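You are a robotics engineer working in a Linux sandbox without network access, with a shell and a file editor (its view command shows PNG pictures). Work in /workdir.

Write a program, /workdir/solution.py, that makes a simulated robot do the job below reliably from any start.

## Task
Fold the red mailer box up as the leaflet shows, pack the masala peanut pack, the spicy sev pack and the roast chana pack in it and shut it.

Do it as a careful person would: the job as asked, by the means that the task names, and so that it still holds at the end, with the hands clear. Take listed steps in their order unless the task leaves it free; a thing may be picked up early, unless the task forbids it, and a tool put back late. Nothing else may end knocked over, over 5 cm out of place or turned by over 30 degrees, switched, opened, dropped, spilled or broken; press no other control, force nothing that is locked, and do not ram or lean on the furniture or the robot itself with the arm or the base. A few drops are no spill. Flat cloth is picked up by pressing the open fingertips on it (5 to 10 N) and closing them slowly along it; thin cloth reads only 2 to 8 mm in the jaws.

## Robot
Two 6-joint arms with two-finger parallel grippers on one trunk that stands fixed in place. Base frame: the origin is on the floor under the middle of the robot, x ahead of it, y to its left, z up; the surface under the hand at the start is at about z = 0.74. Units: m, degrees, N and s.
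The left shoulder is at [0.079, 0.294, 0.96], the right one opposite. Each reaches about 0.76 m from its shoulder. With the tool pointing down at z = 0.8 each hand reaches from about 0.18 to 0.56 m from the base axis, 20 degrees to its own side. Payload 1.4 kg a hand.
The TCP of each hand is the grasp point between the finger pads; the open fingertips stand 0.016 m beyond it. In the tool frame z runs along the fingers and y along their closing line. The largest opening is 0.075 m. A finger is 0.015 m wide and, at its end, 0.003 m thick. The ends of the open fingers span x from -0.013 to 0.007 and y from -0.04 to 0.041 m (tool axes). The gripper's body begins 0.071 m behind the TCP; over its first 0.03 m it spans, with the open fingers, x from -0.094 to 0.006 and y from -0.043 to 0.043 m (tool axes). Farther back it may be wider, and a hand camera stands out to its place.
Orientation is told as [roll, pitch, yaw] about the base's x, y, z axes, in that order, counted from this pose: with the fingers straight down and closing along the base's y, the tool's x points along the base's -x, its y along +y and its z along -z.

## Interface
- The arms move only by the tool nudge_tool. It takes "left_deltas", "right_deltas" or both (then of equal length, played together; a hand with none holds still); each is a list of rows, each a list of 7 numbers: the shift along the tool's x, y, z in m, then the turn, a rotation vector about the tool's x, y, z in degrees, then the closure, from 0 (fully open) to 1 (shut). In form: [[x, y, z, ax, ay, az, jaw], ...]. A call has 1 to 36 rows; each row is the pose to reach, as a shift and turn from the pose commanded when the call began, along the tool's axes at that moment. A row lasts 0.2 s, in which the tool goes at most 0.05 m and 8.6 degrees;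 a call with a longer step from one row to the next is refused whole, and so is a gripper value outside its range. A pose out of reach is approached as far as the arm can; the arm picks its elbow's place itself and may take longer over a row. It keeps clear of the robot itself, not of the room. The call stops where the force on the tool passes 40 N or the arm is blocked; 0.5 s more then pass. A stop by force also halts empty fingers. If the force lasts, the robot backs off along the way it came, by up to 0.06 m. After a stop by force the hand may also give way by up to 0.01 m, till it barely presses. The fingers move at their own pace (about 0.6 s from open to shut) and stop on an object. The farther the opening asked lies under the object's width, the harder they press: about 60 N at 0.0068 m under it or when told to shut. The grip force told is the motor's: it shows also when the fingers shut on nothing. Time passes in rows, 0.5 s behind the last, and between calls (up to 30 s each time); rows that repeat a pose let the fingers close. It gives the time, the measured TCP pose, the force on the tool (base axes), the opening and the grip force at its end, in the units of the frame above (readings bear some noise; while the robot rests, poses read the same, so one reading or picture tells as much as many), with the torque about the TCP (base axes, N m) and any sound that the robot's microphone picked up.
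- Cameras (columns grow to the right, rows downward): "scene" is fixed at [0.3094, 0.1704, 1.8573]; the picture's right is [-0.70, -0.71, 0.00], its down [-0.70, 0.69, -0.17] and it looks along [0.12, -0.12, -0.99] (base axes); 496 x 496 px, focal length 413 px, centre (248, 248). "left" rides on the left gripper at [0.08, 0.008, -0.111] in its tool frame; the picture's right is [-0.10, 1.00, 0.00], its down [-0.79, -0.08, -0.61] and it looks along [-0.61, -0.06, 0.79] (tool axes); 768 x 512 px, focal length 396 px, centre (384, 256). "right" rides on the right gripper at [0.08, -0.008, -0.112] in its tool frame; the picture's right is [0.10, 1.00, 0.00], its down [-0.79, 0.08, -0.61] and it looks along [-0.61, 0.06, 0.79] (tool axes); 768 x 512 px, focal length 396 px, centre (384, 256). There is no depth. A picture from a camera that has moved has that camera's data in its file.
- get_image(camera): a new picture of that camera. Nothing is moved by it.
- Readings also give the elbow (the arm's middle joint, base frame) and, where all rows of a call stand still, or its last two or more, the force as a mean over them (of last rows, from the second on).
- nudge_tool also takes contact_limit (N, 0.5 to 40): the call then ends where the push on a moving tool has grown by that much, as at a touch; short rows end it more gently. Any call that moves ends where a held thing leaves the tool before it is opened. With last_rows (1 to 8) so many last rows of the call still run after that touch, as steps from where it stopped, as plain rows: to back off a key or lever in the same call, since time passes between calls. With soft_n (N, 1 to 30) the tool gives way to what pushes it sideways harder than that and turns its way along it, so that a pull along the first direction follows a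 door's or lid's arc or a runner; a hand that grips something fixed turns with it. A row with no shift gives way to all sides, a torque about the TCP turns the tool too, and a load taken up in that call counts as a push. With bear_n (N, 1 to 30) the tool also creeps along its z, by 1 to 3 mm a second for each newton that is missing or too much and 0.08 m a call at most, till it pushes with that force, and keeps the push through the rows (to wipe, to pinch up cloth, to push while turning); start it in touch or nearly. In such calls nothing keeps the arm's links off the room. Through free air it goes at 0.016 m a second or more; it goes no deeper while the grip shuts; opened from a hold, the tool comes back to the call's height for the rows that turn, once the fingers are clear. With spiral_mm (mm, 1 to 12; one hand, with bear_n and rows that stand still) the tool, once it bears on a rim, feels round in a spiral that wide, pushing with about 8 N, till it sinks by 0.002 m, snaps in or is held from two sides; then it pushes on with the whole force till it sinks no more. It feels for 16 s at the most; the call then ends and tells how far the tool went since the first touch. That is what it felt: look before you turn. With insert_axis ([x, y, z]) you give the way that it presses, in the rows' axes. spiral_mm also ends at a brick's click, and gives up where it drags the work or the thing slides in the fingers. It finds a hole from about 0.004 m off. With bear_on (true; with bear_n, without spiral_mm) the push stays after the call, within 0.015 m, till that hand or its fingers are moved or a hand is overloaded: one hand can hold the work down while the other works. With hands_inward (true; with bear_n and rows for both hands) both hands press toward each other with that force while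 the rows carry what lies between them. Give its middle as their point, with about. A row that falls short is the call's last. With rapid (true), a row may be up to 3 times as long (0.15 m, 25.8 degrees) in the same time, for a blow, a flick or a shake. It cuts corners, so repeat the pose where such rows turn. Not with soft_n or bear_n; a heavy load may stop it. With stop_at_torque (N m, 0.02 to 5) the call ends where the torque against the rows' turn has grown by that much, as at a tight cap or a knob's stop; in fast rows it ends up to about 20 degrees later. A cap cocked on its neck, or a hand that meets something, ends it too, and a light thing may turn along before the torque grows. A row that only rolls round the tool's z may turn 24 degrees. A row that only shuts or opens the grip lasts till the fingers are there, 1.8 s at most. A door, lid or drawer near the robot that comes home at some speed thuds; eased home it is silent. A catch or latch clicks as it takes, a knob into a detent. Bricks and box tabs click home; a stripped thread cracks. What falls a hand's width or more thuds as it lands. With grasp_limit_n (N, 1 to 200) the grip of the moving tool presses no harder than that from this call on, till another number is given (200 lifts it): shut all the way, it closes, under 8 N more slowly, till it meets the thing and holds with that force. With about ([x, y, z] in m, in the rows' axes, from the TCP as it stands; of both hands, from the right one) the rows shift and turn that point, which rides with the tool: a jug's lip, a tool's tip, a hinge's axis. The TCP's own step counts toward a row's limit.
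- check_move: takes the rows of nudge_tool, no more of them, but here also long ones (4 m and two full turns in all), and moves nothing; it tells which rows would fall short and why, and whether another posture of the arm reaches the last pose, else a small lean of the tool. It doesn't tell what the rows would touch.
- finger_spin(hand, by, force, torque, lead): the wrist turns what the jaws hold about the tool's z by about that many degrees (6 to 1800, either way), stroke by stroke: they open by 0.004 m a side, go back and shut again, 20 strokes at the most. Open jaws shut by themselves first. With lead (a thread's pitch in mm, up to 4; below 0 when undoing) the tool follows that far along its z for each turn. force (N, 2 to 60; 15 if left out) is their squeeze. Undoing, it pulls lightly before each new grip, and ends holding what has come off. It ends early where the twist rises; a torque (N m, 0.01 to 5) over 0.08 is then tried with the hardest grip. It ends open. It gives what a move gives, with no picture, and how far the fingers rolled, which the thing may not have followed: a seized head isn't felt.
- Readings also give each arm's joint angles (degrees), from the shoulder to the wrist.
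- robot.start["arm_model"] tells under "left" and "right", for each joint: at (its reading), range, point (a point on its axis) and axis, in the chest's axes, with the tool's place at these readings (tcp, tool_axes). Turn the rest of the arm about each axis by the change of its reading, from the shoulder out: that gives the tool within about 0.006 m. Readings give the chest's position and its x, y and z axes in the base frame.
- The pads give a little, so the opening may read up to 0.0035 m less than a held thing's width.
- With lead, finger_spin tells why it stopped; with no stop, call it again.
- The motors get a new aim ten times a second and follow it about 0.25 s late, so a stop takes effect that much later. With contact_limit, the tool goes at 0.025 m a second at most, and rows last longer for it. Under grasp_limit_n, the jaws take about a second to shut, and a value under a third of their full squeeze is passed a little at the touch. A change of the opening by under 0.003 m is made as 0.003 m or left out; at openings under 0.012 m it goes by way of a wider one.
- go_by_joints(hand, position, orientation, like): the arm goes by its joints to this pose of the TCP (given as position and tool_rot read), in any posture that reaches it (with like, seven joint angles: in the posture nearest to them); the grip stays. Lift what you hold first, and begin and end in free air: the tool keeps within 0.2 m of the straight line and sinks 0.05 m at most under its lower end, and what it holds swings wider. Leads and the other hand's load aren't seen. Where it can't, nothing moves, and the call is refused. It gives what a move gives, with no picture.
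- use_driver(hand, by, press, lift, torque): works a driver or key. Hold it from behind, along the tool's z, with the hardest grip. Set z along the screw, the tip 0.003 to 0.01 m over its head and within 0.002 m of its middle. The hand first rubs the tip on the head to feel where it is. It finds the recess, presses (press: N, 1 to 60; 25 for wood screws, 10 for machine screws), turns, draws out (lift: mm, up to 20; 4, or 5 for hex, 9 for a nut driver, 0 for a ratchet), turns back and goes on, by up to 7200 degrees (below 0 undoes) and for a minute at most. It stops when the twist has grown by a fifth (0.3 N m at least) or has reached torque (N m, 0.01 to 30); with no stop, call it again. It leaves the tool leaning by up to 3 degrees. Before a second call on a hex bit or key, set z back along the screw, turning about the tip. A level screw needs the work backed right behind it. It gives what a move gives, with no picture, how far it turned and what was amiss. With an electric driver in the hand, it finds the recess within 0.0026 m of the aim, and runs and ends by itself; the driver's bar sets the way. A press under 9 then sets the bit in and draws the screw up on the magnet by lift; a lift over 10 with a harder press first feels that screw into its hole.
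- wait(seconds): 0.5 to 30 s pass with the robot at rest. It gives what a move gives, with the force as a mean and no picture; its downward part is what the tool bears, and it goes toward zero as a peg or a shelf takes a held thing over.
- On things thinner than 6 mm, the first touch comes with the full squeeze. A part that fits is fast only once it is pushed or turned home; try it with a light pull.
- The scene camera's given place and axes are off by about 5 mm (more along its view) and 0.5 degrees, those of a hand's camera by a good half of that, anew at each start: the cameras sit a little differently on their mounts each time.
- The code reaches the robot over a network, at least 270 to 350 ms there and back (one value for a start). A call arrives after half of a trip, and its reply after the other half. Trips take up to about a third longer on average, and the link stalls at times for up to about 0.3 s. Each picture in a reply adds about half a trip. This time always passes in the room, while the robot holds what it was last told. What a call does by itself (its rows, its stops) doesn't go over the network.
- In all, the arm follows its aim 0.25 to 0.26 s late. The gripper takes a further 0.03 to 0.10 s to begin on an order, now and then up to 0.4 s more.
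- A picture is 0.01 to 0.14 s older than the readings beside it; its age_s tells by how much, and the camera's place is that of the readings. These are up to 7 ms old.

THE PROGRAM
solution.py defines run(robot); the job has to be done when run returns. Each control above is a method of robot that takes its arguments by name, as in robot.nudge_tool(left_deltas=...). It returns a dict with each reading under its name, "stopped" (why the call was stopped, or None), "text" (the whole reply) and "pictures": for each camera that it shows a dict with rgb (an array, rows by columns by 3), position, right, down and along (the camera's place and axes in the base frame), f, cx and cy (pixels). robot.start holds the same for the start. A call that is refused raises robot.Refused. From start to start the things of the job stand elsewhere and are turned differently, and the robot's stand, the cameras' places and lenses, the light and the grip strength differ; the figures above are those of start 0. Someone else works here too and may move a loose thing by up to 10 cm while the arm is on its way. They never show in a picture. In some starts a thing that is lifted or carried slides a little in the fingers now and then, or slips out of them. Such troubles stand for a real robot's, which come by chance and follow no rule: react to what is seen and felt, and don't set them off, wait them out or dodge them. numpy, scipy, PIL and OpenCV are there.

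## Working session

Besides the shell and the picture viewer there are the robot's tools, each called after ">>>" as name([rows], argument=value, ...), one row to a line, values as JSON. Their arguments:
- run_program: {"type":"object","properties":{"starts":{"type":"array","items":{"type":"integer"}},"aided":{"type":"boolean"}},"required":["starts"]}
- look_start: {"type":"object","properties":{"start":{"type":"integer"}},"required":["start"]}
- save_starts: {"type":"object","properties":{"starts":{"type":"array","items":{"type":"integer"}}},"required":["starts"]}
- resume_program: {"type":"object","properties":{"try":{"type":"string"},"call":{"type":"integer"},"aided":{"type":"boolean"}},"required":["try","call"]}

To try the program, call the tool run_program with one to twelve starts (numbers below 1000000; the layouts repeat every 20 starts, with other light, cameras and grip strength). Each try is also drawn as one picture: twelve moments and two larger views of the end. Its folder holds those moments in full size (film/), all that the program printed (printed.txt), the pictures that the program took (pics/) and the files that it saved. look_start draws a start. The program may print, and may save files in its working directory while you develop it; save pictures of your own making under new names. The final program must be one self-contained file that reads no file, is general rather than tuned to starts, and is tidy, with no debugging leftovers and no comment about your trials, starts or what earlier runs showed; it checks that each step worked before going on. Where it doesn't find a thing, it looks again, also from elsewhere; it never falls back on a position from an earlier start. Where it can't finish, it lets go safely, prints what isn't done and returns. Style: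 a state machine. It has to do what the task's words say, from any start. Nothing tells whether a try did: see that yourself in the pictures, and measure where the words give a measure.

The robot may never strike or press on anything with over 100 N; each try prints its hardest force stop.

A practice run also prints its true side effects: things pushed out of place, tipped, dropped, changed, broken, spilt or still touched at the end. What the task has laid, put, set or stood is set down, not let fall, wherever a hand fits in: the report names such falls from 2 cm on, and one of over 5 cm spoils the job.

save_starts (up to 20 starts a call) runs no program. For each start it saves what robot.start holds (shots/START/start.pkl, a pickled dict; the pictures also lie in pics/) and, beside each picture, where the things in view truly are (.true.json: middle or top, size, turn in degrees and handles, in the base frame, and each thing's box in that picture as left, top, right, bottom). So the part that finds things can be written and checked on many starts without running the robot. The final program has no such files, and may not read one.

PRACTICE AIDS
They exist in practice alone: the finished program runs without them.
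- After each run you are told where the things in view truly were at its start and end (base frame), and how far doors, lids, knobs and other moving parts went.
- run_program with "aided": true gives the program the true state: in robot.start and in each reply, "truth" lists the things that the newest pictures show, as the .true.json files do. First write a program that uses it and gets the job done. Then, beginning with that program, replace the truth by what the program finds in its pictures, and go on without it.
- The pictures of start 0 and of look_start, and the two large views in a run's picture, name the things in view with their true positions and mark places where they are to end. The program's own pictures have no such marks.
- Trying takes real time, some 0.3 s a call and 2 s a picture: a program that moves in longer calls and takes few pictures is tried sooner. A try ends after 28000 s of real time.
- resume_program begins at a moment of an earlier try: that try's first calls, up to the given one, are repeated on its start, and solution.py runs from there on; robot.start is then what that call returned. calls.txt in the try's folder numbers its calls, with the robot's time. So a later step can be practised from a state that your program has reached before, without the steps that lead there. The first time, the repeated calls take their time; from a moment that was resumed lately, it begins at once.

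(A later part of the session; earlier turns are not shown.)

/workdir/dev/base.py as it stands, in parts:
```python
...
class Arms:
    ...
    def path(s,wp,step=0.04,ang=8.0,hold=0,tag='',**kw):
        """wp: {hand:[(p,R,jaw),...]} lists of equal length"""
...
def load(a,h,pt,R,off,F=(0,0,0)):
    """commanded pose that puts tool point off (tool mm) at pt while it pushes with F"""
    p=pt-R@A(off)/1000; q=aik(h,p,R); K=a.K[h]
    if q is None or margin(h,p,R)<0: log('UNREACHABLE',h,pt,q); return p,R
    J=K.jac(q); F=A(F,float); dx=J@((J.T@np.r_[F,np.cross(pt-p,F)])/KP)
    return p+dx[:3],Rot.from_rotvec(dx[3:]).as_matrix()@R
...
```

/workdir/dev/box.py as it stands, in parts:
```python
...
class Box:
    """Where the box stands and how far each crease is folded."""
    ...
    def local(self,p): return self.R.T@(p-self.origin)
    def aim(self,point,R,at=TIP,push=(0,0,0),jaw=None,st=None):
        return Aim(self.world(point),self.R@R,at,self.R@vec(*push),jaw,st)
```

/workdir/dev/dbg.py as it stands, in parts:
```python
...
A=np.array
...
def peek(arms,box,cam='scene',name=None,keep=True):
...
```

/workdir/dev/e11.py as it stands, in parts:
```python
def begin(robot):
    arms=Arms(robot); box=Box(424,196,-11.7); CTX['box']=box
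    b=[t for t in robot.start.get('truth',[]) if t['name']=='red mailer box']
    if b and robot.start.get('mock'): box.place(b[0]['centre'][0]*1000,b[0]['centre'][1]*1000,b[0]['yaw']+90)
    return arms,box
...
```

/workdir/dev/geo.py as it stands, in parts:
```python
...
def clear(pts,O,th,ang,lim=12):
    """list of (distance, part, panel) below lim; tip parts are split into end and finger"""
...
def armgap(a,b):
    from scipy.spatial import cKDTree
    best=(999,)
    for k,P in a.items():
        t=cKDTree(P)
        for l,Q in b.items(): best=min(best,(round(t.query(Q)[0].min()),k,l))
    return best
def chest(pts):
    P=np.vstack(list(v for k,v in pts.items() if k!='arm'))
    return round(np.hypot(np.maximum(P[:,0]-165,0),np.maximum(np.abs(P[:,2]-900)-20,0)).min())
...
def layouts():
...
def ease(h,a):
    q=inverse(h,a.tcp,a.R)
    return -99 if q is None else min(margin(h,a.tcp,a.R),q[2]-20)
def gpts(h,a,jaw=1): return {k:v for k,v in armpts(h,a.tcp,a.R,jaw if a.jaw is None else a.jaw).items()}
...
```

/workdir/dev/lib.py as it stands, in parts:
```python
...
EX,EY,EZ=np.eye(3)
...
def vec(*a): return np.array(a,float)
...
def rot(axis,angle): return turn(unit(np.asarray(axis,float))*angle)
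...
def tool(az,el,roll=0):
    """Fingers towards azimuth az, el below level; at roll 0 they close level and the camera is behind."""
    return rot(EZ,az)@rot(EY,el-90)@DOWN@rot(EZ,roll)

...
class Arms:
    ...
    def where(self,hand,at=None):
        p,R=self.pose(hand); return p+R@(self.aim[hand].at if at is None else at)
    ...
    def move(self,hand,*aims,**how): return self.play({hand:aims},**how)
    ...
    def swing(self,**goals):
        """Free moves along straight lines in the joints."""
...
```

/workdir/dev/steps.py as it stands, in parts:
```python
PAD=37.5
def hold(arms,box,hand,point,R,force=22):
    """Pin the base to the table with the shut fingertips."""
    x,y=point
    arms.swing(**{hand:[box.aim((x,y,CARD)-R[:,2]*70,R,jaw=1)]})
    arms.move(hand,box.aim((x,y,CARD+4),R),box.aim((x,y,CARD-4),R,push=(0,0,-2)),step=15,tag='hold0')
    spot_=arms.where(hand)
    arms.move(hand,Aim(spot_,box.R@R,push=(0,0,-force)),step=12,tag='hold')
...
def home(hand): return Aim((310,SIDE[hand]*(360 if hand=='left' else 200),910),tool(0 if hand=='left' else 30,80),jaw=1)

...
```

```bash
cd /workdir/dev; cat steps.py; cat e11.py; cat mk.sh; cat dry.py; cat geo.py; cat lg.sh; cat mont.py
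```

```text
PAD=37.5
def hold(arms,box,hand,point,R,force=22):
    """Pin the base to the table with the shut fingertips."""
    x,y=point
    arms.swing(**{hand:[box.aim((x,y,CARD)-R[:,2]*70,R,jaw=1)]})
    arms.move(hand,box.aim((x,y,CARD+4),R),box.aim((x,y,CARD-4),R,push=(0,0,-2)),step=15,tag='hold0')
    spot_=arms.where(hand)
    arms.move(hand,Aim(spot_,box.R@R,push=(0,0,-force)),step=12,tag='hold')
def unhold(arms,hand,by=80):
    aim=arms.aim[hand].but(point=arms.where(hand),push=(0,0,0))
    arms.move(hand,aim,aim.but(point=aim.point+(0,0,12)),aim.but(point=aim.point+(0,0,12)-aim.R[:,2]*by),step=20,tag='unhold')
def lift_edge(arms,box,hand,panel,hinge,edge,inward,R,squeeze,need,angles,jaw=0):
    """Press a finger's pad on an edge of the flat card and raise it by friction."""
    inward=vec(*inward); at=vec(4*np.sign(-R[2,0]),-PAD*(1-jaw)*np.sign(R[:,1]@inward),16); edge=vec(*edge,0); out=edge-11*inward
    arms.swing(**{hand:[box.aim(out+(0,0,60),R,at,jaw=jaw)]})
    arms.move(hand,box.aim(out+(0,0,12),R,at),tag='above')
    arms.move(hand,box.aim(out-(0,0,4),R,at,(0,0,-2)),step=6,rest=1,tag='touch')
    met=box.local(arms.where(hand)); level=met[2]
    for k in range(5):
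        last=met
        arms.move(hand,box.aim((*met[:2],min(level,met[2])),R,at,(squeeze+1)*inward-3*EZ),step=7,tag='seat')
        met=box.local(arms.where(hand))
        if k and (met-last)@inward<1.5: break
    shift=met-edge
    aims=[]
    for a in angles:
        Rp,tp=fold({**box.angles,hinge:a})[panel]
        aims.append(box.aim(Rp@edge+tp+shift,R,at,Rp@(squeeze*inward+need*min(1,a/12)*EZ),st={hinge:a}))
    arms.move(hand,*aims,step=6,tag='lift')
    return aims[-1],box.R@Rp@inward,shift
def let_edge_go(arms,hand,aim,inward):
    here=aim.but(point=arms.where(hand),push=(0,0,0))
    arms.move(hand,here,here.but(point=here.point-15*inward+5*EZ),step=10,tag='letgo')

def ease(hand,aim):
    q=inverse(hand,aim.tcp,aim.R)
    return -99 if q is None else min(margin(hand,aim.tcp,aim.R),q[2]-22)
def home(hand): return Aim((310,SIDE[hand]*(360 if hand=='left' else 200),910),tool(0 if hand=='left' else 30,80),jaw=1)

def front_wall(arms,box):
    hold(arms,box,'left',(0,30),tool(0,88,0),26)
    Y=-68
    for el in range(75,39,-5):
        R=rot(EY,-9)@tool(90,el)
        if min(ease('right',box.aim((x,Y,z),R)) for x,z in((-90,0),(-5,45)))>10: break
    log('el',el)
    aim,inward,shift=lift_edge(arms,box,'right','front','front',(-121.6,Y),EX,R,6,2.7,range(0,56,5),0.2)
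    peek(arms,box,'right','f1')
    let_edge_go(arms,'right',aim,inward); box.angles['front']=38
    peek(arms,box,'right','f2')
    at=aim.at; a0=box.angles['front']; deep=vec(3,0,-20)
    if a0<20: raise Trouble('not lifted')
    top=lambda a:spot({'front':a},'front',-121.6,Y)+shift+deep if a<81 else spot({'front':a},'front',-56.4-45,Y)+shift
    arms.move('right',box.aim(top(a0)+(-14,0,30),R,at),box.aim(top(a0)+(-14,0,0),R,at),step=15,tag='behind')
    for end in (85,100,110):
        arms.move('right',*[box.aim(top(a),R,at,rot(EY,a)@EZ*(2.7 if a<81 else 3.9)*min(1,(a-a0)/15),st={'front':a}) for a in np.arange(a0,end+5,5).clip(0,end)],step=8,tag='push')
        peek(arms,box,'right',f'g{end}')
        arms.move('right',box.aim(top(end-30),R,at,st={'front':end-18}),step=12,tag='back')
        peek(arms,box,'right',f'h{end}'); a0=box.angles['front']
    arms.move('right',box.aim(top(80)+(0,0,50),R,at),tag='up')
    unhold(arms,'left')
def begin(robot):
    arms=Arms(robot); box=Box(424,196,-11.7); CTX['box']=box
    b=[t for t in robot.start.get('truth',[]) if t['name']=='red mailer box']
    if b and robot.start.get('mock'): box.place(b[0]['centre'][0]*1000,b[0]['centre'][1]*1000,b[0]['yaw']+90)
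    return arms,box
def run(robot):
    arms,box=begin(robot)
    arms.swing(right=[home('right')])
    front_wall(arms,box)
    arms.swing(right=[home('right')])
    robot.wait(seconds=20); peek(arms,box,'left','r1')
#!/bin/bash
# usage: mk.sh files... -> solution.py (lib, box, dbg, files)
cd /workdir; cat dev/lib.py dev/box.py dev/dbg.py "$@" > solution.py
"""mock run: joint margins and clearances of the aims. usage: dry.py [start] [tags to draw]"""
import pickle,sys,os,json,glob,numpy as np,cv2
os.makedirs('/tmp/dry',exist_ok=True); os.chdir('/tmp/dry'); sys.path[:0]=['/workdir','/workdir/dev']; sys.dont_write_bytecode=True
import solution as S, geo as G
from scipy.spatial.transform import Rotation as Rot
start=int(sys.argv[1]) if len(sys.argv)>1 else 0; draw=sys.argv[2].split(',') if len(sys.argv)>2 else []
LIM=float(os.environ.get('LIM',8)); ims=[]
T={}
for f in glob.glob(f'/workdir/shots/{start}/pics/*.true.json'):
    d=json.load(open(f)); d=d if isinstance(d,list) else d.get('things',d)
    for t in d: T[t['name']]=t
class R:
    def __init__(s):
        s.start=pickle.load(open(f'/workdir/shots/{start}/start.pkl','rb')); s.start['truth']=list(T.values()); s.start['mock']=1
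        s.st={k:v for k,v in s.start.items() if k not in('arm_model','pictures')}
    def wait(s,**k): return dict(s.st)
    def get_image(s,camera): return {'pictures':s.start['pictures']}
def play(self,paths,step=40,bend=8,rest=0,tag='',**o):
    box=S.CTX['box']; self.reading=dict(self.reading); worst={}; mm=(99,); gap=(999,); ch=999
    seq={}
    for h,aims in paths.items():
        seq[h]=[]; a0=self.aim[h]; j0=self.jaw[h]
        for a in aims:
            j=j0 if a.jaw is None else a.jaw; v=S.turn_of(a0.R.T@a.R); n=1 if a.st or tag=='swing' else int(max(1,np.linalg.norm(a.tcp-a0.tcp)/15,np.linalg.norm(v)/10))
            seq[h]+=[(a0.tcp+(a.tcp-a0.tcp)*k/n,a0.R@S.turn(v*k/n),j0+(j-j0)*k/n,a) for k in range(1,n+1)]; a0,j0=a,j
    for i in range(max(map(len,seq.values()))):
        for h in paths:
            p,Rr,j,a=seq[h][min(i,len(seq[h])-1)]; self.jaw[h]=j; self.aim[h]=a; self.sent[h]=(p,Rr)
            self.reading[h+'_position']=list(p/1000); self.reading[h+'_tool_rot']=list(Rot.from_matrix(Rr@S.DOWN).as_euler('xyz',degrees=True)); self.reading[h+'_grip_width']=max(0.075*(1-j),0.002)
            m=min(S.margin(h,p,Rr),S.margin(h,*self.command(h,a)) if np.allclose(p,a.tcp) else 99)
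            if m<mm[0]: mm=(round(m),h[0],S.inverse(h,p,Rr))
            if a.st:
                st=dict(a.st)
                if 'pose' in st: box.place(*st.pop('pose'))
                box.angles.update(st)
        pts={h:G.armpts(h,*self.sent[h],self.jaw[h]) for h in S.HANDS}
        gap=min(gap,G.armgap(pts['left'],pts['right']))
        for h in S.HANDS:
            if h in paths: ch=min(ch,G.chest(pts[h]))
            for d,part,panel in G.clear(pts[h],box.origin,box.yaw,box.angles,LIM):
                if part[0]=='f' and int(part[1:])<=16 or (part=='tip' and panel=='table'): continue
                k=(h[0],'f' if part[0]=='f' else part,panel)
                if d<worst.get(k,(99,))[0]: worst[k]=(d,part)
    out=' '.join(f'{k[0]}.{v[1]}-{k[2]}:{v[0]:.0f}' for k,v in sorted(worst.items(),key=lambda x:x[1][0])[:6])
    if mm[0]<6: out+=f' MARGIN{mm}'
    if gap[0]<30: out+=f' GAP{gap}'
    if ch<15: out+=f' CHEST{ch}'
    if out: print(start,tag,out)
    if tag in draw:
        for az,el in ((box.yaw+270,15),(box.yaw+180,15),(180,89)): ims.append(G.preview(box.origin,box.yaw,box.angles,[pts['left'],pts['right']],az,el,label=tag))
    return self.reading
S.Arms.play=play
S.run(R())
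if ims:
    while len(ims)%3: ims.append(ims[0]*0)
    cv2.imwrite('/tmp/m.png',np.vstack([np.hstack(ims[i:i+3]) for i in range(0,len(ims),3)]))
"""offline clearance model and preview"""
import sys,pickle,numpy as np,cv2
sys.path.insert(0,'/workdir/dev')
exec(open('/workdir/dev/lib.py').read()); exec(open('/workdir/dev/box.py').read()); A=np.array
def boxpts(x,y,z,s=10):
    g=np.meshgrid(*[np.linspace(a,b,max(2,int(abs(b-a)/s)+1)) for a,b in(x,y,z)],indexing='ij'); P=np.stack(g,-1).reshape(-1,3)
    return P[np.isin(P[:,0],x)|np.isin(P[:,1],y)|np.isin(P[:,2],z)]
def cyl(a,b,r,s=12):
    a=A(a,float);b=A(b,float);d=b-a;L=np.linalg.norm(d);d/=L;u=np.cross(d,[.3,.5,.8]);u/=np.linalg.norm(u);v=np.cross(d,u)
    return A([a+d*l+r*(u*np.cos(t)+v*np.sin(t)) for l in np.linspace(0,L,max(2,int(L/s)+1)) for t in np.linspace(0,2*np.pi,max(5,int(6.3*r/s)),endpoint=False)])
def _finger():
    P=[]
    for z in np.linspace(16,-58,20):
        lo=np.interp(-z,[-16,58],[-5,-94]); t=np.interp(-z,[-16,45,58],[2.5,24,24])
        for x in np.linspace(lo,6,max(3,int((6-lo)/4))): P+=[(x,0,z),(x,t,z)]
        for y in np.linspace(0,t,max(2,int(t/4)))[1:-1]: P+=[(lo,y,z),(6,y,z)]
    return A(P)
FING=_finger()
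BODY=np.vstack([boxpts((-94,6),(-43,43),(-85,-58),7),cyl((-44,0,-85),(-44,0,-195),29),boxpts((-94,-70),(-15,15),(-105,-85))])
def hand(h,jaw):
    w=37.5*(1-jaw); cy=8 if h=='left' else -8
    cam=np.vstack([boxpts((68,100),(cy-15,cy+15),(-132,-103),7),cyl((-15,0,-120),(80,cy,-120),6)])
    return {'tip':np.vstack([FING*[1,s,1]+[0,s*w,0] for s in(1,-1)]),'body':BODY,'cam':cam}
def armpts(h,p,R,jaw):
    """world mm"""
    out={k:p+v@R.T for k,v in hand(h,jaw).items()}
    q=inverse(h,p,R)
    if q is not None:
        _,_,P,AX=forward(h,q); n=AX[1]; up=AX[4]*SIDE[h]; W=P[4]
        out['wrist']=np.vstack([cyl(W+up*30,W+up*85,29),cyl(P[3]-n*35,P[3]+n*35,33),cyl(P[3],W+up*55,22)])
        out['arm']=np.vstack([cyl(P[2],P[3],38,18),cyl(P[1],P[2],38,18)])
    return out
def pdist(P,poly):
    poly=A(poly,float); a=poly; b=np.roll(poly,-1,0); d=b-a
    t=np.clip(((P[:,None]-a)*d).sum(-1)/np.maximum((d*d).sum(-1),1e-9),0,1); D=np.linalg.norm(P[:,None]-a-t[...,None]*d,axis=-1).min(1)
    c=((a[:,1]>P[:,1:2])!=(b[:,1]>P[:,1:2]))&(P[:,:1]<a[:,0]+(P[:,1:2]-a[:,1])*d[:,0]/np.where(d[:,1]==0,1e-9,d[:,1]))
    return np.where(c.sum(1)%2==1,0,D)
def clear(pts,O,th,ang,lim=12):
    """list of (distance, part, panel) below lim; tip parts are split into end and finger"""
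    B=rot([0,0,1],th); T=fold(ang); res=[]
    for k,P in pts.items():
        Q=(P-A(O))@B
        if Q[:,2].min()<lim: res.append((round(Q[:,2].min(),1),k,'table'))
        for n,(R,t) in T.items():
            L=(Q-t)@R; m=np.abs(L[:,2]-1.35)<lim+2
            if not m.any(): continue
            d=np.hypot(pdist(L[m,:2],PANELS[n][2]),np.maximum(np.abs(L[m,2]-1.35)-1.35,0))
            if d.min()<lim:
                kk=k
                if k=='tip': kk='f%d'%(16-np.tile(FING[:,2],2)[m][d<d.min()+1].min())
                res.append((round(d.min(),1),kk,n))
    return sorted(res)
def armgap(a,b):
    from scipy.spatial import cKDTree
    best=(999,)
    for k,P in a.items():
        t=cKDTree(P)
        for l,Q in b.items(): best=min(best,(round(t.query(Q)[0].min()),k,l))
    return best
def chest(pts):
    P=np.vstack(list(v for k,v in pts.items() if k!='arm'))
    return round(np.hypot(np.maximum(P[:,0]-165,0),np.maximum(np.abs(P[:,2]-900)-20,0)).min())
def preview(O,th,ang,arms,az=200,el=30,S=400,sc=0.75,label=''):
    B=rot([0,0,1],th); v=A([np.cos(np.radians(az))*np.cos(np.radians(el)),np.sin(np.radians(az))*np.cos(np.radians(el)),np.sin(np.radians(el))])
    r=np.cross([0,0,1],v); r/=np.linalg.norm(r); u=np.cross(v,r); c=A(O)+[0,0,90]
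    pr=lambda P:np.c_[S/2+sc*(P-c)@r,S/2-sc*(P-c)@u]
    im=np.full((S,S,3),(170,185,150),np.uint8); items=[]
    for n,(R,t) in fold(ang).items():
        P=(np.c_[A(PANELS[n][2]),np.full(len(PANELS[n][2]),1.35)]@R.T+t)@B.T+A(O)
        nn=B@R[:,2]; g=0.55+0.45*abs(nn@A([.3,.4,.86])); items.append((P.mean(0)@v-(500 if P[:,2].max()<750 else 0),P,(50*g,50*g,220*g)))
    for i,pts in enumerate(arms):
        for k,P in pts.items():
            for p in P: items.append((p@v,p,{'tip':(0,0,0),'cam':(0,160,220)}.get(k,(200,80,0) if i else (90,90,90))))
    for _,P,col in sorted(items,key=lambda x:x[0]):
        if P.ndim==1: cv2.circle(im,tuple(int(x) for x in pr(P[None])[0]),1,col,-1)
        else:
            uv=pr(P).astype(np.int32); cv2.fillPoly(im,[uv],col); cv2.polylines(im,[uv],True,(20,20,90),1)
    cv2.putText(im,label,(3,12),0,0.4,(0,0,0),1); return im
def layouts():
    import json,glob
    L=[]
    for s in range(20):
        for f in glob.glob(f'/workdir/shots/{s}/pics/*.true.json'):
            d=json.load(open(f)); d=d if isinstance(d,list) else d.get('things',d)
            b=[t for t in d if t['name']=='red mailer box']
            if b: L.append((b[0]['centre'][0]*1000,b[0]['centre'][1]*1000,b[0]['yaw']+90)); break
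    return L
def ease(h,a):
    q=inverse(h,a.tcp,a.R)
    return -99 if q is None else min(margin(h,a.tcp,a.R),q[2]-20)
def gpts(h,a,jaw=1): return {k:v for k,v in armpts(h,a.tcp,a.R,jaw if a.jaw is None else a.jaw).items()}
def merge(L): return {k:np.vstack([p[k] for p in L if k in p]) for k in('tip','body','cam')}
#!/bin/bash
cd /workdir; R=$(ls -d runs/* | tail -1); echo $R; rm -f last; ln -s $R last
sed -E -e 's/ +/ /g' -e 's/\[ /[/g' -e "s/'//g" $R/log.txt | cut -c1-240
import sys,pickle,glob,os,numpy as np,cv2
# usage: mont.py out cols scale files...
out,cols,sc=sys.argv[1],int(sys.argv[2]),float(sys.argv[3])
ims=[]
for f in sys.argv[4:]:
    if f.endswith('.pkl'): im=pickle.load(open(f,'rb'))['pic']['rgb'][:,:,::-1]
    else: im=cv2.imread(f)
    if im.shape[1]==768: im=im[::-1,::-1]
    im=cv2.resize(np.ascontiguousarray(im),None,fx=sc,fy=sc,interpolation=cv2.INTER_AREA if sc<1 else cv2.INTER_CUBIC)
    cv2.putText(im,os.path.basename(f)[:-4],(4,14),0,0.5,(0,255,255),1)
    ims.append(im)
h=max(i.shape[0] for i in ims); w=max(i.shape[1] for i in ims)
rows=(len(ims)+cols-1)//cols
W=np.zeros((rows*h,cols*w,3),np.uint8)
for k,im in enumerate(ims): W[k//cols*h:k//cols*h+im.shape[0],k%cols*w:k%cols*w+im.shape[1]]=im
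cv2.imwrite(out,W)
```

View /workdir/start0/pics/000_scene.png

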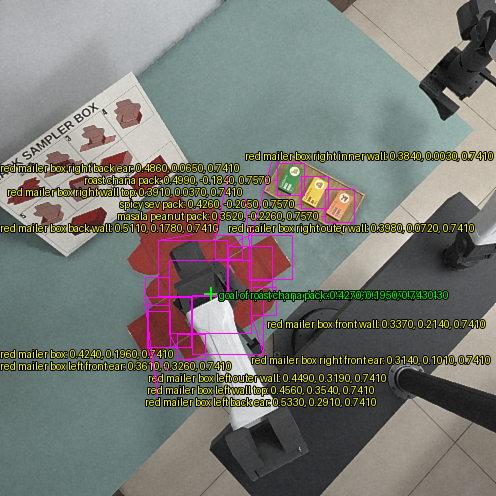

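```bash
cd /workdir; ls runs runs/015 runs/017; python3 - <<'E'
import json,glob
for f in sorted(glob.glob('shots/0/pics/*.true.json'))[:1]:
    d=json.load(open(f)); d=d if isinstance(d,list) else d.get('things',d)
    for t in d: print(t)
E
python3 - <<'E'
import sys; sys.path.insert(0,'/workdir/dev')
import geo
for i,l in enumerate(geo.layouts()): print(i,[round(x) for x in l],end='; ')
E
```

```text
runs:
002_start0
003_start0
004_start0
005_start0
006_start0
007_start0
008_start0
009_start0
010_start0
011_start0
012_start0
013_start0
014_start0
015_start0
016_start0
017_start0
{'name': 'red mailer box', 'centre': [0.424, 0.196, 0.741], 'size': [0.186, 0.113, 0.003], 'yaw': -102.0, 'tilt': 0, 'foot_top_z': [0.74, 0.743], 'box': [295, 93, 527, 243]}
{'name': 'masala peanut pack', 'centre': [0.352, -0.226, 0.757], 'size': [0.078, 0.042, 0.018], 'yaw': -77.0, 'tilt': 0, 'foot_top_z': [0.748, 0.766]}
{'name': 'red mailer box inside', 'top': [0.427, 0.195, 0.743], 'size': [0.142, 0.086], 'yaw': -102.0}
{'name': 'spicy sev pack', 'centre': [0.426, -0.205, 0.757], 'size': [0.078, 0.042, 0.018], 'yaw': -74.0, 'tilt': 0, 'foot_top_z': [0.748, 0.766], 'box': [0, 198, 13, 220]}
{'name': 'roast chana pack', 'centre': [0.499, -0.184, 0.757], 'size': [0.078, 0.042, 0.018], 'yaw': -71.0, 'tilt': 0, 'foot_top_z': [0.748, 0.766], 'box': [0, 239, 76, 302]}
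{'name': 'red mailer box front wall', 'centre': [0.337, 0.214, 0.741], 'moves': 'turns', 'axis': [0.2, 0.98, 0.0], 'pivot': [0.368, 0.207, 0.741], 'now': 0.0, 'shut_open': [90.0, 0.0], 'box': [300, 0, 556, 129]}
{'name': 'red mailer box right front ear', 'centre': [0.314, 0.101, 0.741], 'handles': [[0.314, 0.081, 0.741]], 'moves': 'turns', 'axis': [-0.98, 0.2, 0.0], 'pivot': [0.317, 0.126, 0.741], 'now': -0.0, 'shut_open': [90.0, 0.0], 'box': [227, 0, 304, 91]}
{'name': 'red mailer box right outer wall', 'centre': [0.398, 0.072, 0.741], 'moves': 'turns', 'axis': [-0.98, 0.2, 0.0], 'pivot': [0.405, 0.104, 0.741], 'now': -0.0, 'shut_open': [90.0, 0.0], 'box': [209, 78, 297, 219]}
{'name': 'red mailer box left front ear', 'centre': [0.361, 0.326, 0.741], 'handles': [[0.369, 0.344, 0.741]], 'moves': 'turns', 'axis': [0.98, -0.2, 0.0], 'pivot': [0.354, 0.302, 0.741], 'now': -0.0, 'shut_open': [90.0, 0.0], 'box': [525, 44, 612, 134]}
{'name': 'red mailer box right wall top', 'centre': [0.391, 0.037, 0.741], 'moves': 'turns', 'axis': [-0.98, 0.2, 0.0], 'pivot': [0.391, 0.041, 0.741], 'now': 0.0, 'shut_open': [90.0, 0.0], 'box': [202, 83, 223, 206]}
{'name': 'red mailer box back wall', 'centre': [0.511, 0.178, 0.741], 'moves': 'turns', 'axis': [-0.2, -0.98, 0.0], 'pivot': [0.479, 0.184, 0.741], 'now': -0.0, 'shut_open': [90.0, 0.0], 'box': [296, 219, 483, 291]}
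{'name': 'red mailer box left outer wall', 'centre': [0.449, 0.319, 0.741], 'moves': 'turns', 'axis': [0.98, -0.2, 0.0], 'pivot': [0.442, 0.287, 0.741], 'now': -0.0, 'shut_open': [90.0, 0.0], 'box': [486, 128, 604, 247]}
{'name': 'red mailer box right back ear', 'centre': [0.486, 0.065, 0.741], 'handles': [[0.478, 0.047, 0.741]], 'moves': 'turns', 'axis': [-0.98, 0.2, 0.0], 'pivot': [0.493, 0.09, 0.741], 'now': 0.0, 'shut_open': [90.0, 0.0], 'box': [242, 214, 298, 270]}
{'name': 'red mailer box right inner wall', 'centre': [0.384, 0.003, 0.741], 'handles': [[0.379, -0.021, 0.741]], 'moves': 'turns', 'axis': [-0.98, 0.2, 0.0], 'pivot': [0.39, 0.034, 0.741], 'now': 0.0, 'shut_open': [90.0, 0.0], 'box': [117, 74, 217, 206]}
{'name': 'red mailer box left wall top', 'centre': [0.456, 0.354, 0.741], 'moves': 'turns', 'axis': [0.98, -0.2, 0.0], 'pivot': [0.456, 0.351, 0.741], 'now': 0.0, 'shut_open': [90.0, 0.0], 'box': [551, 144, 608, 249]}
{'name': 'red mailer box left back ear', 'centre': [0.533, 0.291, 0.741], 'handles': [[0.533, 0.31, 0.741]], 'moves': 'turns', 'axis': [0.98, -0.2, 0.0], 'pivot': [0.53, 0.266, 0.741], 'now': 0.0, 'shut_open': [90.0, 0.0], 'box': [465, 244, 500, 292]}
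0 [424, 196, -12]; 1 [403, 151, -13]; 2 [372, 150, 28]; 3 [425, 205, -26]; 4 [435, 221, 34]; 5 [392, 181, 34]; 6 [410, 152, -13]; 7 [391, 178, 18]; 8 [362, 205, 18]; 9 [394, 195, 13]; 10 [404, 214, -33]; 11 [419, 224, 26]; 12 [399, 177, 13]; 13 [375, 120, 4]; 14 [382, 169, -14]; 15 [425, 201, -28]; 16 [371, 198, -27]; 17 [422, 131, -28]; 18 [363, 115, 19]; 19 [428, 128, 0]; ls: cannot access 'runs/015': No such file or directory
ls: cannot access 'runs/017': No such file or directory
```

```bash
cd /workdir; cat > /tmp/scan1.py <<'E'
import sys; sys.path.insert(0,'/workdir/dev')
from geo import *
L=layouts()
import itertools
res=[]
for haz,hel,hroll,hy,rel in itertools.product((-90,-45,0),(65,75,85),(0,-60,60),(20,45),(55,65,75)):
    g=[];
    for s in (0,2,5,9,10,13,16,17,18):
        b=Box(*L[s]); h=b.aim((0,hy,3),tool(haz,hel,hroll)); 
        R=rot(EY,-9)@tool(90,rel)
        a=b.aim((-10,-68,45),R)
        ph=gpts('left',h); pa=gpts('right',a,0.2)
        cl=[c for c in clear(ph,b.origin,b.yaw,{'front':105},30) if c[1] in('cam','body','wrist')]
        g.append((armgap(ph,pa)[0],ease('left',h),ease('right',a),cl[0][0] if cl else 30,chest(ph)))
    g=A(g); res.append((min(g[:,0].min(),g[:,1].min()*3,g[:,3].min()*2),haz,hel,hroll,hy,rel,g.min(0).round()))
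for r in sorted(res,key=lambda r:-r[0])[:25]: print(r)
E
time python3 /tmp/scan1.py
```

```text
(np.float64(47.0), -90, 65, -60, 45, 55, array([58., 29., 38., 24., 62.]))
(np.float64(46.0), -90, 65, -60, 45, 65, array([46., 29., 34., 24., 62.]))
(np.float64(45.0), -90, 75, -60, 45, 55, array([46., 38., 38., 22., 69.]))
(np.float64(38.4), -45, 85, -60, 45, 55, array([54., 46., 38., 19., 76.]))
(np.float64(38.4), -45, 85, -60, 45, 65, array([40., 46., 34., 19., 76.]))
(np.float64(38.0), -90, 65, -60, 20, 55, array([38., 33., 38., 24., 73.]))
(np.float64(34.0), 0, 85, 0, 45, 55, array([34., 50., 38., 28., 69.]))
(np.float64(33.0), -45, 85, -60, 20, 55, array([33., 47., 38., 19., 84.]))
(np.float64(32.0), -90, 75, -60, 45, 65, array([32., 38., 34., 22., 69.]))
(np.float64(32.0), -90, 85, -60, 45, 55, array([32., 41., 38., 20., 80.]))
(np.float64(27.0), -90, 65, -60, 45, 75, array([27., 29.,  3., 24., 62.]))
(np.float64(26.0), -90, 65, -60, 20, 65, array([26., 33., 34., 24., 73.]))
(np.float64(25.0), -90, 75, -60, 20, 55, array([25., 39., 38., 23., 80.]))
(np.float64(24.0), 0, 85, 0, 45, 65, array([24., 50., 34., 28., 69.]))
(np.float64(21.0), -90, 85, -60, 45, 65, array([21., 41., 34., 20., 80.]))
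(np.float64(19.6), -45, 75, -60, 45, 55, array([63., 39., 38., 10., 57.]))
(np.float64(19.6), -45, 75, -60, 45, 65, array([51., 39., 34., 10., 57.]))
(np.float64(19.6), -45, 75, -60, 45, 75, array([25., 39.,  3., 10., 57.]))
(np.float64(18.0), 0, 75, 0, 45, 55, array([18., 47., 38., 16., 52.]))
(np.float64(17.4), -45, 75, -60, 20, 55, array([40., 43., 38.,  9., 65.]))
(np.float64(17.4), -45, 75, -60, 20, 65, array([32., 43., 34.,  9., 65.]))
(np.float64(17.0), 0, 85, 0, 20, 55, array([17., 50., 38., 28., 78.]))
(np.float64(16.0), -45, 85, -60, 20, 65, array([16., 47., 34., 19., 84.]))
(np.float64(14.0), -90, 75, -60, 45, 75, array([14., 38.,  3., 22., 69.]))
(np.float64(13.0), -90, 75, -60, 20, 65, array([13., 39., 34., 23., 80.]))
real	0m33.136s
user	0m33.282s
sys	0m0.016s
```

```bash
cd /workdir; python3 - <<'E'
s=open('dev/steps.py').read()
s=s.replace("hold(arms,box,'left',(0,30),tool(0,88,0),26)","hold(arms,box,'left',(0,35),tool(-90,80,-60),26)")
s=s.replace("for el in range(75,39,-5):","for el in range(60,39,-5):")
open('dev/steps.py','w').write(s)
E
dev/mk.sh dev/steps.py dev/e11.py; python3 dev/dry.py 0 push
```

```text
(no output)
```

>>> run_program(starts=[0], aided=true)

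```text
start 0: the program crashed; ended at 28 s after 16 calls; force stops 0; side effects: gift is still touched; picture: runs/018_start0/film.png
truly, at the start (base frame, m): red mailer box middle [0.424, 0.196, 0.741], turned -102.0 degrees; masala peanut pack middle [0.352, -0.226, 0.757], turned -77.0 degrees; red mailer box inside top [0.427, 0.195, 0.743], turned -102.0 degrees; spicy sev pack middle [0.426, -0.205, 0.757], turned -74.0 degrees; roast chana pack middle [0.499, -0.184, 0.757], turned -71.0 degrees; red mailer box front wall middle [0.337, 0.214, 0.741], turned to 0.0 degrees (shut 90.0, open 0.0); red mailer box right front ear middle [0.314, 0.101, 0.741], turned to -0.0 degrees (shut 90.0, open 0.0); red mailer box right outer wall middle [0.398, 0.072, 0.741], turned to -0.0 degrees (shut 90.0, open 0.0); red mailer box left front ear middle [0.361, 0.326, 0.741], turned to -0.0 degrees (shut 90.0, open 0.0); red mailer box right wall top middle [0.391, 0.037, 0.741], turned to 0.0 degrees (shut 90.0, open 0.0); red mailer box back wall middle [0.511, 0.178, 0.741], turned to -0.0 degrees (shut 90.0, open 0.0); red mailer box left outer wall middle [0.449, 0.319, 0.741], turned to -0.0 degrees (shut 90.0, open 0.0); red mailer box right back ear middle [0.486, 0.065, 0.741], turned to 0.0 degrees (shut 90.0, open 0.0); red mailer box right inner wall middle [0.384, 0.003, 0.741], turned to 0.0 degrees (shut 90.0, open 0.0); red mailer box left wall top middle [0.456, 0.354, 0.741], turned to 0.0 degrees (shut 90.0, open 0.0); red mailer box left back ear middle [0.533, 0.291, 0.741], turned to 0.0 degrees (shut 90.0, open 0.0)
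truly, at the end (base frame, m): red mailer box middle [0.431, 0.195, 0.741], turned -98.0 degrees; masala peanut pack middle [0.352, -0.226, 0.757], turned -77.0 degrees; red mailer box inside top [0.435, 0.195, 0.743], turned -98.0 degrees; spicy sev pack middle [0.426, -0.205, 0.757], turned -74.0 degrees; roast chana pack middle [0.499, -0.184, 0.757], turned -71.0 degrees; red mailer box left outer wall middle [0.449, 0.32, 0.742], turned to 0.0 degrees (shut 90.0, open 0.0); red mailer box right outer wall middle [0.413, 0.071, 0.742], turned to 0.0 degrees (shut 90.0, open 0.0); red mailer box right front ear middle [0.328, 0.094, 0.742], turned to 0.0 degrees (shut 90.0, open 0.0); red mailer box front wall middle [0.343, 0.208, 0.742], turned to 1.0 degrees (shut 90.0, open 0.0); red mailer box back wall middle [0.519, 0.183, 0.742], turned to 0.0 degrees (shut 90.0, open 0.0); red mailer box right wall top middle [0.408, 0.035, 0.742], turned to -0.0 degrees (shut 90.0, open 0.0); red mailer box left front ear middle [0.36, 0.321, 0.742], turned to 0.0 degrees (shut 90.0, open 0.0); red mailer box left back ear middle [0.534, 0.297, 0.742], turned to 0.0 degrees (shut 90.0, open 0.0); red mailer box left wall top middle [0.454, 0.356, 0.742], turned to -0.0 degrees (shut 90.0, open 0.0); red mailer box right inner wall middle [0.403, 0.0, 0.742], turned to -0.0 degrees (shut 90.0, open 0.0); red mailer box right back ear middle [0.502, 0.069, 0.742], turned to 0.0 degrees (shut 90.0, open 0.0)
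truly, parts that move: red mailer box front wall turns from 90 (shut) to 0 (open) degrees: 0 at the start, 0 to 1 on the way, 1 at the end; red mailer box right front ear turns from 90 (shut) to 0 (open) degrees: -0 at the start, -0 to -0 on the way, 0 at the end; red mailer box right outer wall turns from 90 (shut) to 0 (open) degrees: -0 at the start, -0 to -0 on the way, 0 at the end; red mailer box left front ear turns from 90 (shut) to 0 (open) degrees: -0 at the start, -0 to -0 on the way, 0 at the end; red mailer box right wall top turns from 90 (shut) to 0 (open) degrees: 0 at the start, 0 to 0 on the way, -0 at the end; red mailer box back wall turns from 90 (shut) to 0 (open) degrees: -0 at the start, -0 to -0 on the way, 0 at the end; red mailer box left outer wall turns from 90 (shut) to 0 (open) degrees: -0 at the start, -0 to -0 on the way, 0 at the end; red mailer box right back ear turns from 90 (shut) to 0 (open) degrees: 0 at the start, 0 to 0 on the way, 0 at the end
Traceback (most recent call last):
  File "solution.py", line 284, in run
    front_wall(arms,box)
    ~~~~~~~~~~^^^^^^^^^^
  File "solution.py", line 266, in front_wall
    if a0<20: raise Trouble('not lifted')
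              ^^^^^^^^^^^^^^^^^^^^^^^^^^^
<run_path>.Trouble: not lifted
```

```bash
cd /workdir; dev/lg.sh; ls last/
```

```text
runs/018_start0
t7 hold0 l at[0.7 36.5 2.6] e[0.7 1.5 3.9] F[-0.1 -0.3 -3.7] w0.0
t8 hold l at[-0.4 38.4 -0.2] e[-1.2 1.9 -2.8] F[-0.2 -0.2 -24.6] w0.0
el 60
t13 above r at[-134.2 -66.7 15.8] e[-1.6 1.3 3.8] F[0.4 0.8 -1.5] w59.7
t15 touch r at[-135. -71.6 3.2] e[-2.4 -3.6 7.2] F[0.6 2.8 -6.5] w59.7
t17 seat r at[-116.8 -75.3 3.1] e[18.3 -3.7 -0.1] F[4.6 0.6 -3. ] w60.0
t18 seat r at[-113.9 -76. 3.1] e[2.8 -0.7 0. ] F[6.4 -0. -2.8] w60.1
t19 seat r at[-111.7 -76.8 3.1] e[2.3 -0.8 -0. ] F[6.6 -0. -2.9] w60.1
t20 seat r at[-110.1 -77.4 3.2] e[1.5 -0.6 0. ] F[6.7 -0. -2.9] w60.1
t21 seat r at[-108.3 -77.8 3.4] e[1.9 -0.4 0.3] F[6.7 -0. -3. ] w60.1
t25 lift r at[-46. -90.7 47. ] e[35.6 -12.8 -10.4] F[-0.2 -0.5 0.9] w59.7
 SEE f1 {front: 1.0} ([0.431, 0.195, 0.741], -8.0, 0)
t27 letgo r at[-66.5 -89.7 58.2] e[0.8 -2.7 -6.1] F[-0.4 -0.4 1.8] w59.7
 SEE f2 {front: 1.0} ([0.431, 0.195, 0.741], -8.0, 0)
calls.txt
f1_right.pkl
f2_right.pkl
film
film.png
log.txt
pics
printed.txt
solution.py
```

```bash
cd /workdir; ls last/film; cat last/calls.txt | cut -c1-150; cat dev/e8.py; python3 dev/mont.py /tmp/m.png 2 0.8 last/film/*09*.png last/film/*10*.png last/f1_right.pkl
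```

```text
00_0s.png
01_0s.png
02_7s.png
03_7s.png
04_13s.png
05_13s.png
06_18s.png
07_18s.png
08_25s.png
09_25s.png
10_28s.png
11_28s.png
1 2.5 s nudge_tool
2 4.6 s nudge_tool
3 6.6 s nudge_tool
4 8.4 s nudge_tool
5 11.3 s nudge_tool
6 12.6 s nudge_tool
7 14.6 s nudge_tool
8 16.8 s nudge_tool
9 18.2 s nudge_tool
10 19.2 s nudge_tool
11 20.3 s nudge_tool
12 21.3 s nudge_tool
13 25.4 s nudge_tool
14 25.7 s get_image
15 27.2 s nudge_tool
16 27.6 s get_image
def run(robot):
    a=Arms(robot)
    O=A([0.424,0.196,0.74]); B=Rz(-11.7)
    def P(x,y,z): return O+B@A([x,y,z])/1000
    def at(): return B.T@(ptof(a,'right',off)-O)*1000
    def st(): log('    at',np.round(at(),1),'F',np.round(B.T@force(a,'right',off),1))
    RL=B@tool(0,90,0)
    a.go('left',tcp(P(0,45,30),RL),RL,0)
    mv(a,'left',[(P(0,45,3),RL,(0,0,16),(0,0,-25),0)],step=0.01)
    for el,N in ((80,5),(65,5),(86,8)):
        RR=B@tool(90,el,90)
        off=A([0,37.5*np.sign(-RR[2,1]),16])
        mv(a,'right',[(P(0,-245,100),RR,off,(0,0,0),0)])
        z0=1000*(touch2(a,'right',P(0,-240,0),RR,off,0,F=1)-0.74)
        mv(a,'right',[(P(0,-240,z0),RR,off,(0,0,-1),0),(P(0,-212,z0),RR,off,B@A([0,0,-1]),0)],step=0.005,hold=2,tag='slide'); st()
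        y0=at()[1]
        mv(a,'right',[(P(0,y0,z0),RR,off,B@A([0,N,-2]),0)],step=0.005,hold=2,tag='push'); st()
        angles(a,'right',f'a{el}')
        for z in (0,4,8,12,18,24,32,40):
            mv(a,'right',[(P(0,y0+z*z/200,z0+z),RR,off,B@A([0,N,0]),0)],step=0.004,tag=f'z{z}'); st()
            angles(a,'right',f'b{el}_{z}')
            if at()[1]>y0+z*z/200+12: break
        mv(a,'right',[(P(0,-250,100),RR,off,(0,0,0),0)]); angles(a,'right',f'c{el}')
```

View /workdir/last/film.png

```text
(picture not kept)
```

```bash
cd /workdir; cat > dev/e12.py <<'E'
def run(robot):
    arms,box=begin(robot)
    arms.swing(right=[home('right')])
    hold(arms,box,'left',(0,20),tool(0,88,0),26)
    for name,lean,tilt,jaw,N in (('a',0,9,0.2,6),('b',25,9,0.2,6),('c',-25,9,0.2,6),('d',0,0,1,6),('e',25,0,1,6),('f',0,15,1,6)):
        R=rot(EX,tilt)@rot(EY,-lean)@tool(0,90,0)
        inward=EY; edge=vec(0,-228.3,0); out=edge-12*inward
        at=vec(4*np.sign(R[2,0])*-1*(lean!=0),-PAD*(1-jaw)*np.sign(R[:,1]@inward),16)
        arms.swing(right=[box.aim(out+(0,0,50),R,at,jaw=jaw)])
        arms.move('right',box.aim(out+(0,0,12),R,at),tag='above')
        arms.move('right',box.aim(out-(0,0,4),R,at,(0,0,-1)),step=6,rest=1,tag='touch')
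        met=box.local(arms.where('right')); level=met[2]
        for k in range(4):
            last=met
            arms.move('right',box.aim((*met[:2],min(level,met[2])),R,at,N*inward-2*EZ),step=7,tag='seat')
            met=box.local(arms.where('right'))
            if k and (met-last)@inward<1.5: break
        peek(arms,box,'right',name+'0',keep=False)
        for z in (6,14):
            arms.move('right',box.aim(met+(0,0,z),R,at,N*inward+EZ*z/14),step=4,tag='lift')
            peek(arms,box,'right',name+str(z),keep=False)
        arms.move('right',box.aim(out+(0,0,20),R,at),box.aim(out+(0,0,50),R,at),tag='swing')
E
sed -i '/^def run/,$d' dev/e11.py; mv dev/e11.py dev/beg.py; dev/mk.sh dev/steps.py dev/beg.py dev/e12.py; python3 dev/dry.py 0
```

```text
(no output)
```

>>> run_program(starts=[0], aided=true)

```text
start 0: the program ran to its end; ended at 94 s after 70 calls; force stops 0; side effects: gift is still touched; picture: runs/019_start0/film.png
truly, at the start (base frame, m): red mailer box middle [0.424, 0.196, 0.741], turned -102.0 degrees; masala peanut pack middle [0.352, -0.226, 0.757], turned -77.0 degrees; red mailer box inside top [0.427, 0.195, 0.743], turned -102.0 degrees; spicy sev pack middle [0.426, -0.205, 0.757], turned -74.0 degrees; roast chana pack middle [0.499, -0.184, 0.757], turned -71.0 degrees; red mailer box front wall middle [0.337, 0.214, 0.741], turned to 0.0 degrees (shut 90.0, open 0.0); red mailer box right front ear middle [0.314, 0.101, 0.741], turned to -0.0 degrees (shut 90.0, open 0.0); red mailer box right outer wall middle [0.398, 0.072, 0.741], turned to -0.0 degrees (shut 90.0, open 0.0); red mailer box left front ear middle [0.361, 0.326, 0.741], turned to -0.0 degrees (shut 90.0, open 0.0); red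 mailer box right wall top middle [0.391, 0.037, 0.741], turned to 0.0 degrees (shut 90.0, open 0.0); red mailer box back wall middle [0.511, 0.178, 0.741], turned to -0.0 degrees (shut 90.0, open 0.0); red mailer box left outer wall middle [0.449, 0.319, 0.741], turned to -0.0 degrees (shut 90.0, open 0.0); red mailer box right back ear middle [0.486, 0.065, 0.741], turned to 0.0 degrees (shut 90.0, open 0.0); red mailer box right inner wall middle [0.384, 0.003, 0.741], turned to 0.0 degrees (shut 90.0, open 0.0); red mailer box left wall top middle [0.456, 0.354, 0.741], turned to 0.0 degrees (shut 90.0, open 0.0); red mailer box left back ear middle [0.533, 0.291, 0.741], turned to 0.0 degrees (shut 90.0, open 0.0)
truly, at the end (base frame, m): red mailer box middle [0.424, 0.196, 0.741], turned -102.0 degrees; masala peanut pack middle [0.352, -0.226, 0.757], turned -77.0 degrees; red mailer box inside top [0.428, 0.195, 0.743], turned -102.0 degrees; spicy sev pack middle [0.426, -0.205, 0.757], turned -74.0 degrees; roast chana pack middle [0.499, -0.184, 0.757], turned -71.0 degrees; red mailer box right inner wall middle [0.384, 0.003, 0.743], turned to 0.7 degrees (shut 90.0, open 0.0); red mailer box front wall middle [0.337, 0.214, 0.742], turned to 0.0 degrees (shut 90.0, open 0.0); red mailer box back wall middle [0.511, 0.178, 0.741], turned to 0.0 degrees (shut 90.0, open 0.0); red mailer box right wall top middle [0.391, 0.038, 0.742], turned to 0.6 degrees (shut 90.0, open 0.0); red mailer box left outer wall middle [0.449, 0.32, 0.742], turned to 0.0 degrees (shut 90.0, open 0.0); red mailer box left front ear middle [0.361, 0.327, 0.742], turned to 0.0 degrees (shut 90.0, open 0.0); red mailer box left back ear middle [0.533, 0.291, 0.742], turned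 to 0.0 degrees (shut 90.0, open 0.0); red mailer box right outer wall middle [0.398, 0.073, 0.742], turned to 0.2 degrees (shut 90.0, open 0.0); red mailer box left wall top middle [0.456, 0.355, 0.742], turned to -0.0 degrees (shut 90.0, open 0.0); red mailer box right front ear middle [0.314, 0.101, 0.742], turned to 0.0 degrees (shut 90.0, open 0.0); red mailer box right back ear middle [0.486, 0.066, 0.742], turned to 0.0 degrees (shut 90.0, open 0.0)
truly, parts that move: red mailer box front wall turns from 90 (shut) to 0 (open) degrees: 0 at the start, 0 to 0 on the way, 0 at the end; red mailer box right front ear turns from 90 (shut) to 0 (open) degrees: -0 at the start, -0 to -0 on the way, 0 at the end; red mailer box right outer wall turns from 90 (shut) to 0 (open) degrees: -0 at the start, -0 to 2.9 on the way, 0.2 at the end; red mailer box left front ear turns from 90 (shut) to 0 (open) degrees: -0 at the start, -0 to -0 on the way, 0 at the end; red mailer box right wall top turns from 90 (shut) to 0 (open) degrees: 0 at the start, 0 to 4.9 on the way, 0.6 at the end; red mailer box back wall turns from 90 (shut) to 0 (open) degrees: -0 at the start, -0 to -0 on the way, 0 at the end; red mailer box left outer wall turns from 90 (shut) to 0 (open) degrees: -0 at the start, -0 to -0 on the way, 0 at the end; red mailer box right back ear turns from 90 (shut) to 0 (open) degrees: 0 at the start, 0 to 0 on the way, 0 at the end
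```

```bash
cd /workdir; dev/lg.sh | grep -v above
```

```text
runs/019_start0
t6 hold0 l at[0.2 17.7 2.4] e[0.2 -2.3 3.7] F[0. 0.3 -3.7] w0.0
t8 hold l at[-0.9 17. 0. ] e[-1.1 -0.7 -2.4] F[-0.2 0.1 -24.8] w0.0
t13 touch r at[1.8 -241.8 1.8] e[1.8 -1.5 5.8] F[-0.2 0.8 -3.7] w59.7
t15 seat r at[3.5 -227.5 2.7] e[1.6 14.3 0.9] F[0.2 3.8 -0.9] w60.0
t17 seat r at[3. -226.6 2.6] e[-0.5 0.8 0.8] F[-0. 5.6 -2.2] w60.2
 SEE a0 {} ([0.424, 0.196, 0.741], -12.0, 0)
t19 lift r at[2.9 -226.3 7.3] e[-0. 0.3 -1.4] F[0.1 5.8 0.7] w60.2
 SEE a6 {outerR: 1.4} ([0.424, 0.196, 0.741], -12.0, 0)
t21 lift r at[3.2 -225.8 15.3] e[0.3 0.8 -1.3] F[0.1 5.7 1.4] w60.1
 SEE a14 {innerR: 3.0, topR: 3.2, outerR: 2.0} ([0.424, 0.196, 0.741], -12.0, 0)
t27 touch r at[-1. -241. -0.1] e[-1. -0.7 3.9] F[1. 0.5 -3.6] w59.7
t30 seat r at[-0.4 -226.9 1.6] e[0.6 14.1 1.7] F[-0.1 4. -0.5] w60.0
t31 seat r at[-0.9 -226.3 0.7] e[-0.5 0.6 0.7] F[0.1 5.6 -1.9] w60.2
 SEE b0 {} ([0.424, 0.196, 0.741], -12.0, 0)
t33 lift r at[-0.1 -226. 4.3] e[0.8 0.3 -2.4] F[-0.4 5.6 2.1] w60.2
 SEE b6 {outerR: 1.1} ([0.424, 0.196, 0.741], -12.0, 0)
t35 lift r at[-0.2 -225.4 12.8] e[0.7 0.9 -1.9] F[-0.3 5.7 2.2] w60.1
 SEE b14 {innerR: 2.6, topR: 2.8, outerR: 2.4} ([0.424, 0.196, 0.741], -12.0, 0)
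t42 touch r at[1.2 -240.4 6.4] e[1.2 -0.1 10.4] F[-0.9 0.5 -3.7] w59.6
t44 seat r at[1.4 -227.1 6.9] e[0.2 13.3 0.5] F[0.5 3.9 -2. ] w60.0
t46 seat r at[1.5 -225.7 7.1] e[0. 1.3 0.7] F[-0.2 5.6 -2.8] w60.2
 SEE c0 {innerR: 0.8, topR: 0.8} ([0.424, 0.196, 0.741], -12.0, 0)
t48 lift r at[1.5 -225.7 13.2] e[0. 0. 0.1] F[0. 6. -0.5] w60.2
 SEE c6 {innerR: 0.8, topR: 1.1, outerR: 2.3} ([0.424, 0.196, 0.741], -12.0, 0)
t50 lift r at[1.6 -225.2 20.8] e[0.1 0.5 -0.3] F[-0. 5.8 0.4] w60.2
 SEE c14 {innerR: 3.3, topR: 3.6, outerR: 2.9} ([0.424, 0.196, 0.741], -12.0, 0)
t56 touch r at[1.4 -239.5 1. ] e[1.4 0.8 5. ] F[-0.1 0.4 -3.3] w0.0
t59 seat r at[2.4 -229.7 2.4] e[0.9 9.8 1.4] F[0.3 4.6 -2. ] w0.0
t60 seat r at[1.9 -229.3 1.7] e[-0.5 0.4 0.7] F[0.1 5.7 -2.4] w0.0
 SEE d0 {innerR: 0.9, topR: 0.6} ([0.424, 0.196, 0.741], -12.0, 0)
t62 lift r at[2.2 -228.3 6.7] e[0.3 0.9 -1. ] F[0.1 5.7 0.6] w0.0
 SEE d6 {innerR: 2.4, topR: 2.4} ([0.424, 0.196, 0.741], -12.0, 0)
t64 lift r at[2.5 -227.9 13.9] e[0.6 1.4 -1.8] F[0.1 5.6 1.5] w0.0
 SEE d14 {innerR: 4.8, topR: 4.8, outerR: 0.9} ([0.424, 0.196, 0.741], -12.0, 0)
t70 touch r at[-0.3 -241.5 0.1] e[-0.3 -1.2 4.1] F[0.7 0.5 -3.4] w0.0
t73 seat r at[-0.6 -229.3 1. ] e[-0.3 12.2 0.9] F[0.1 4.2 -0.7] w0.0
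t74 seat r at[-1.2 -229.1 0.5] e[-0.5 0.1 0.4] F[-0.1 5.5 -1.7] w0.0
 SEE e0 {} ([0.424, 0.196, 0.741], -12.0, 0)
t76 lift r at[-0.6 -228.8 4.6] e[0.6 0.4 -1.9] F[-0.3 5.7 1.7] w0.0
 SEE e6 {innerR: 1.5, topR: 1.5} ([0.424, 0.196, 0.741], -12.0, 0)
t78 lift r at[-0.6 -227.5 13.1] e[0.6 1.6 -1.4] F[-0.2 5.7 2. ] w0.0
 SEE e14 {innerR: 4.9, topR: 4.9, outerR: 0.6} ([0.424, 0.196, 0.741], -12.0, 0)
t84 touch r at[-0.3 -241. 1. ] e[-0.3 -0.7 5. ] F[0.1 1.1 -3.3] w0.0
t86 seat r at[2.9 -228.8 3.3] e[3.2 12.2 2.3] F[0. 3.7 -0.8] w0.0
t88 seat r at[3. -228.2 1.6] e[0.1 0.6 0.6] F[-0.1 5.8 -2.7] w0.0
 SEE f0 {} ([0.424, 0.196, 0.741], -12.0, 0)
t90 lift r at[3.2 -227.9 5. ] e[0.2 0.3 -2.6] F[0.1 5.5 1.1] w0.0
 SEE f6 {outerR: 0.9} ([0.424, 0.196, 0.741], -12.0, 0)
t92 lift r at[3.2 -226.8 15.9] e[0.2 1.4 0.3] F[0. 5.7 0.8] w0.0
 SEE f14 {innerR: 3.9, topR: 4.0, outerR: 1.9} ([0.424, 0.196, 0.741], -12.0, 0)
```

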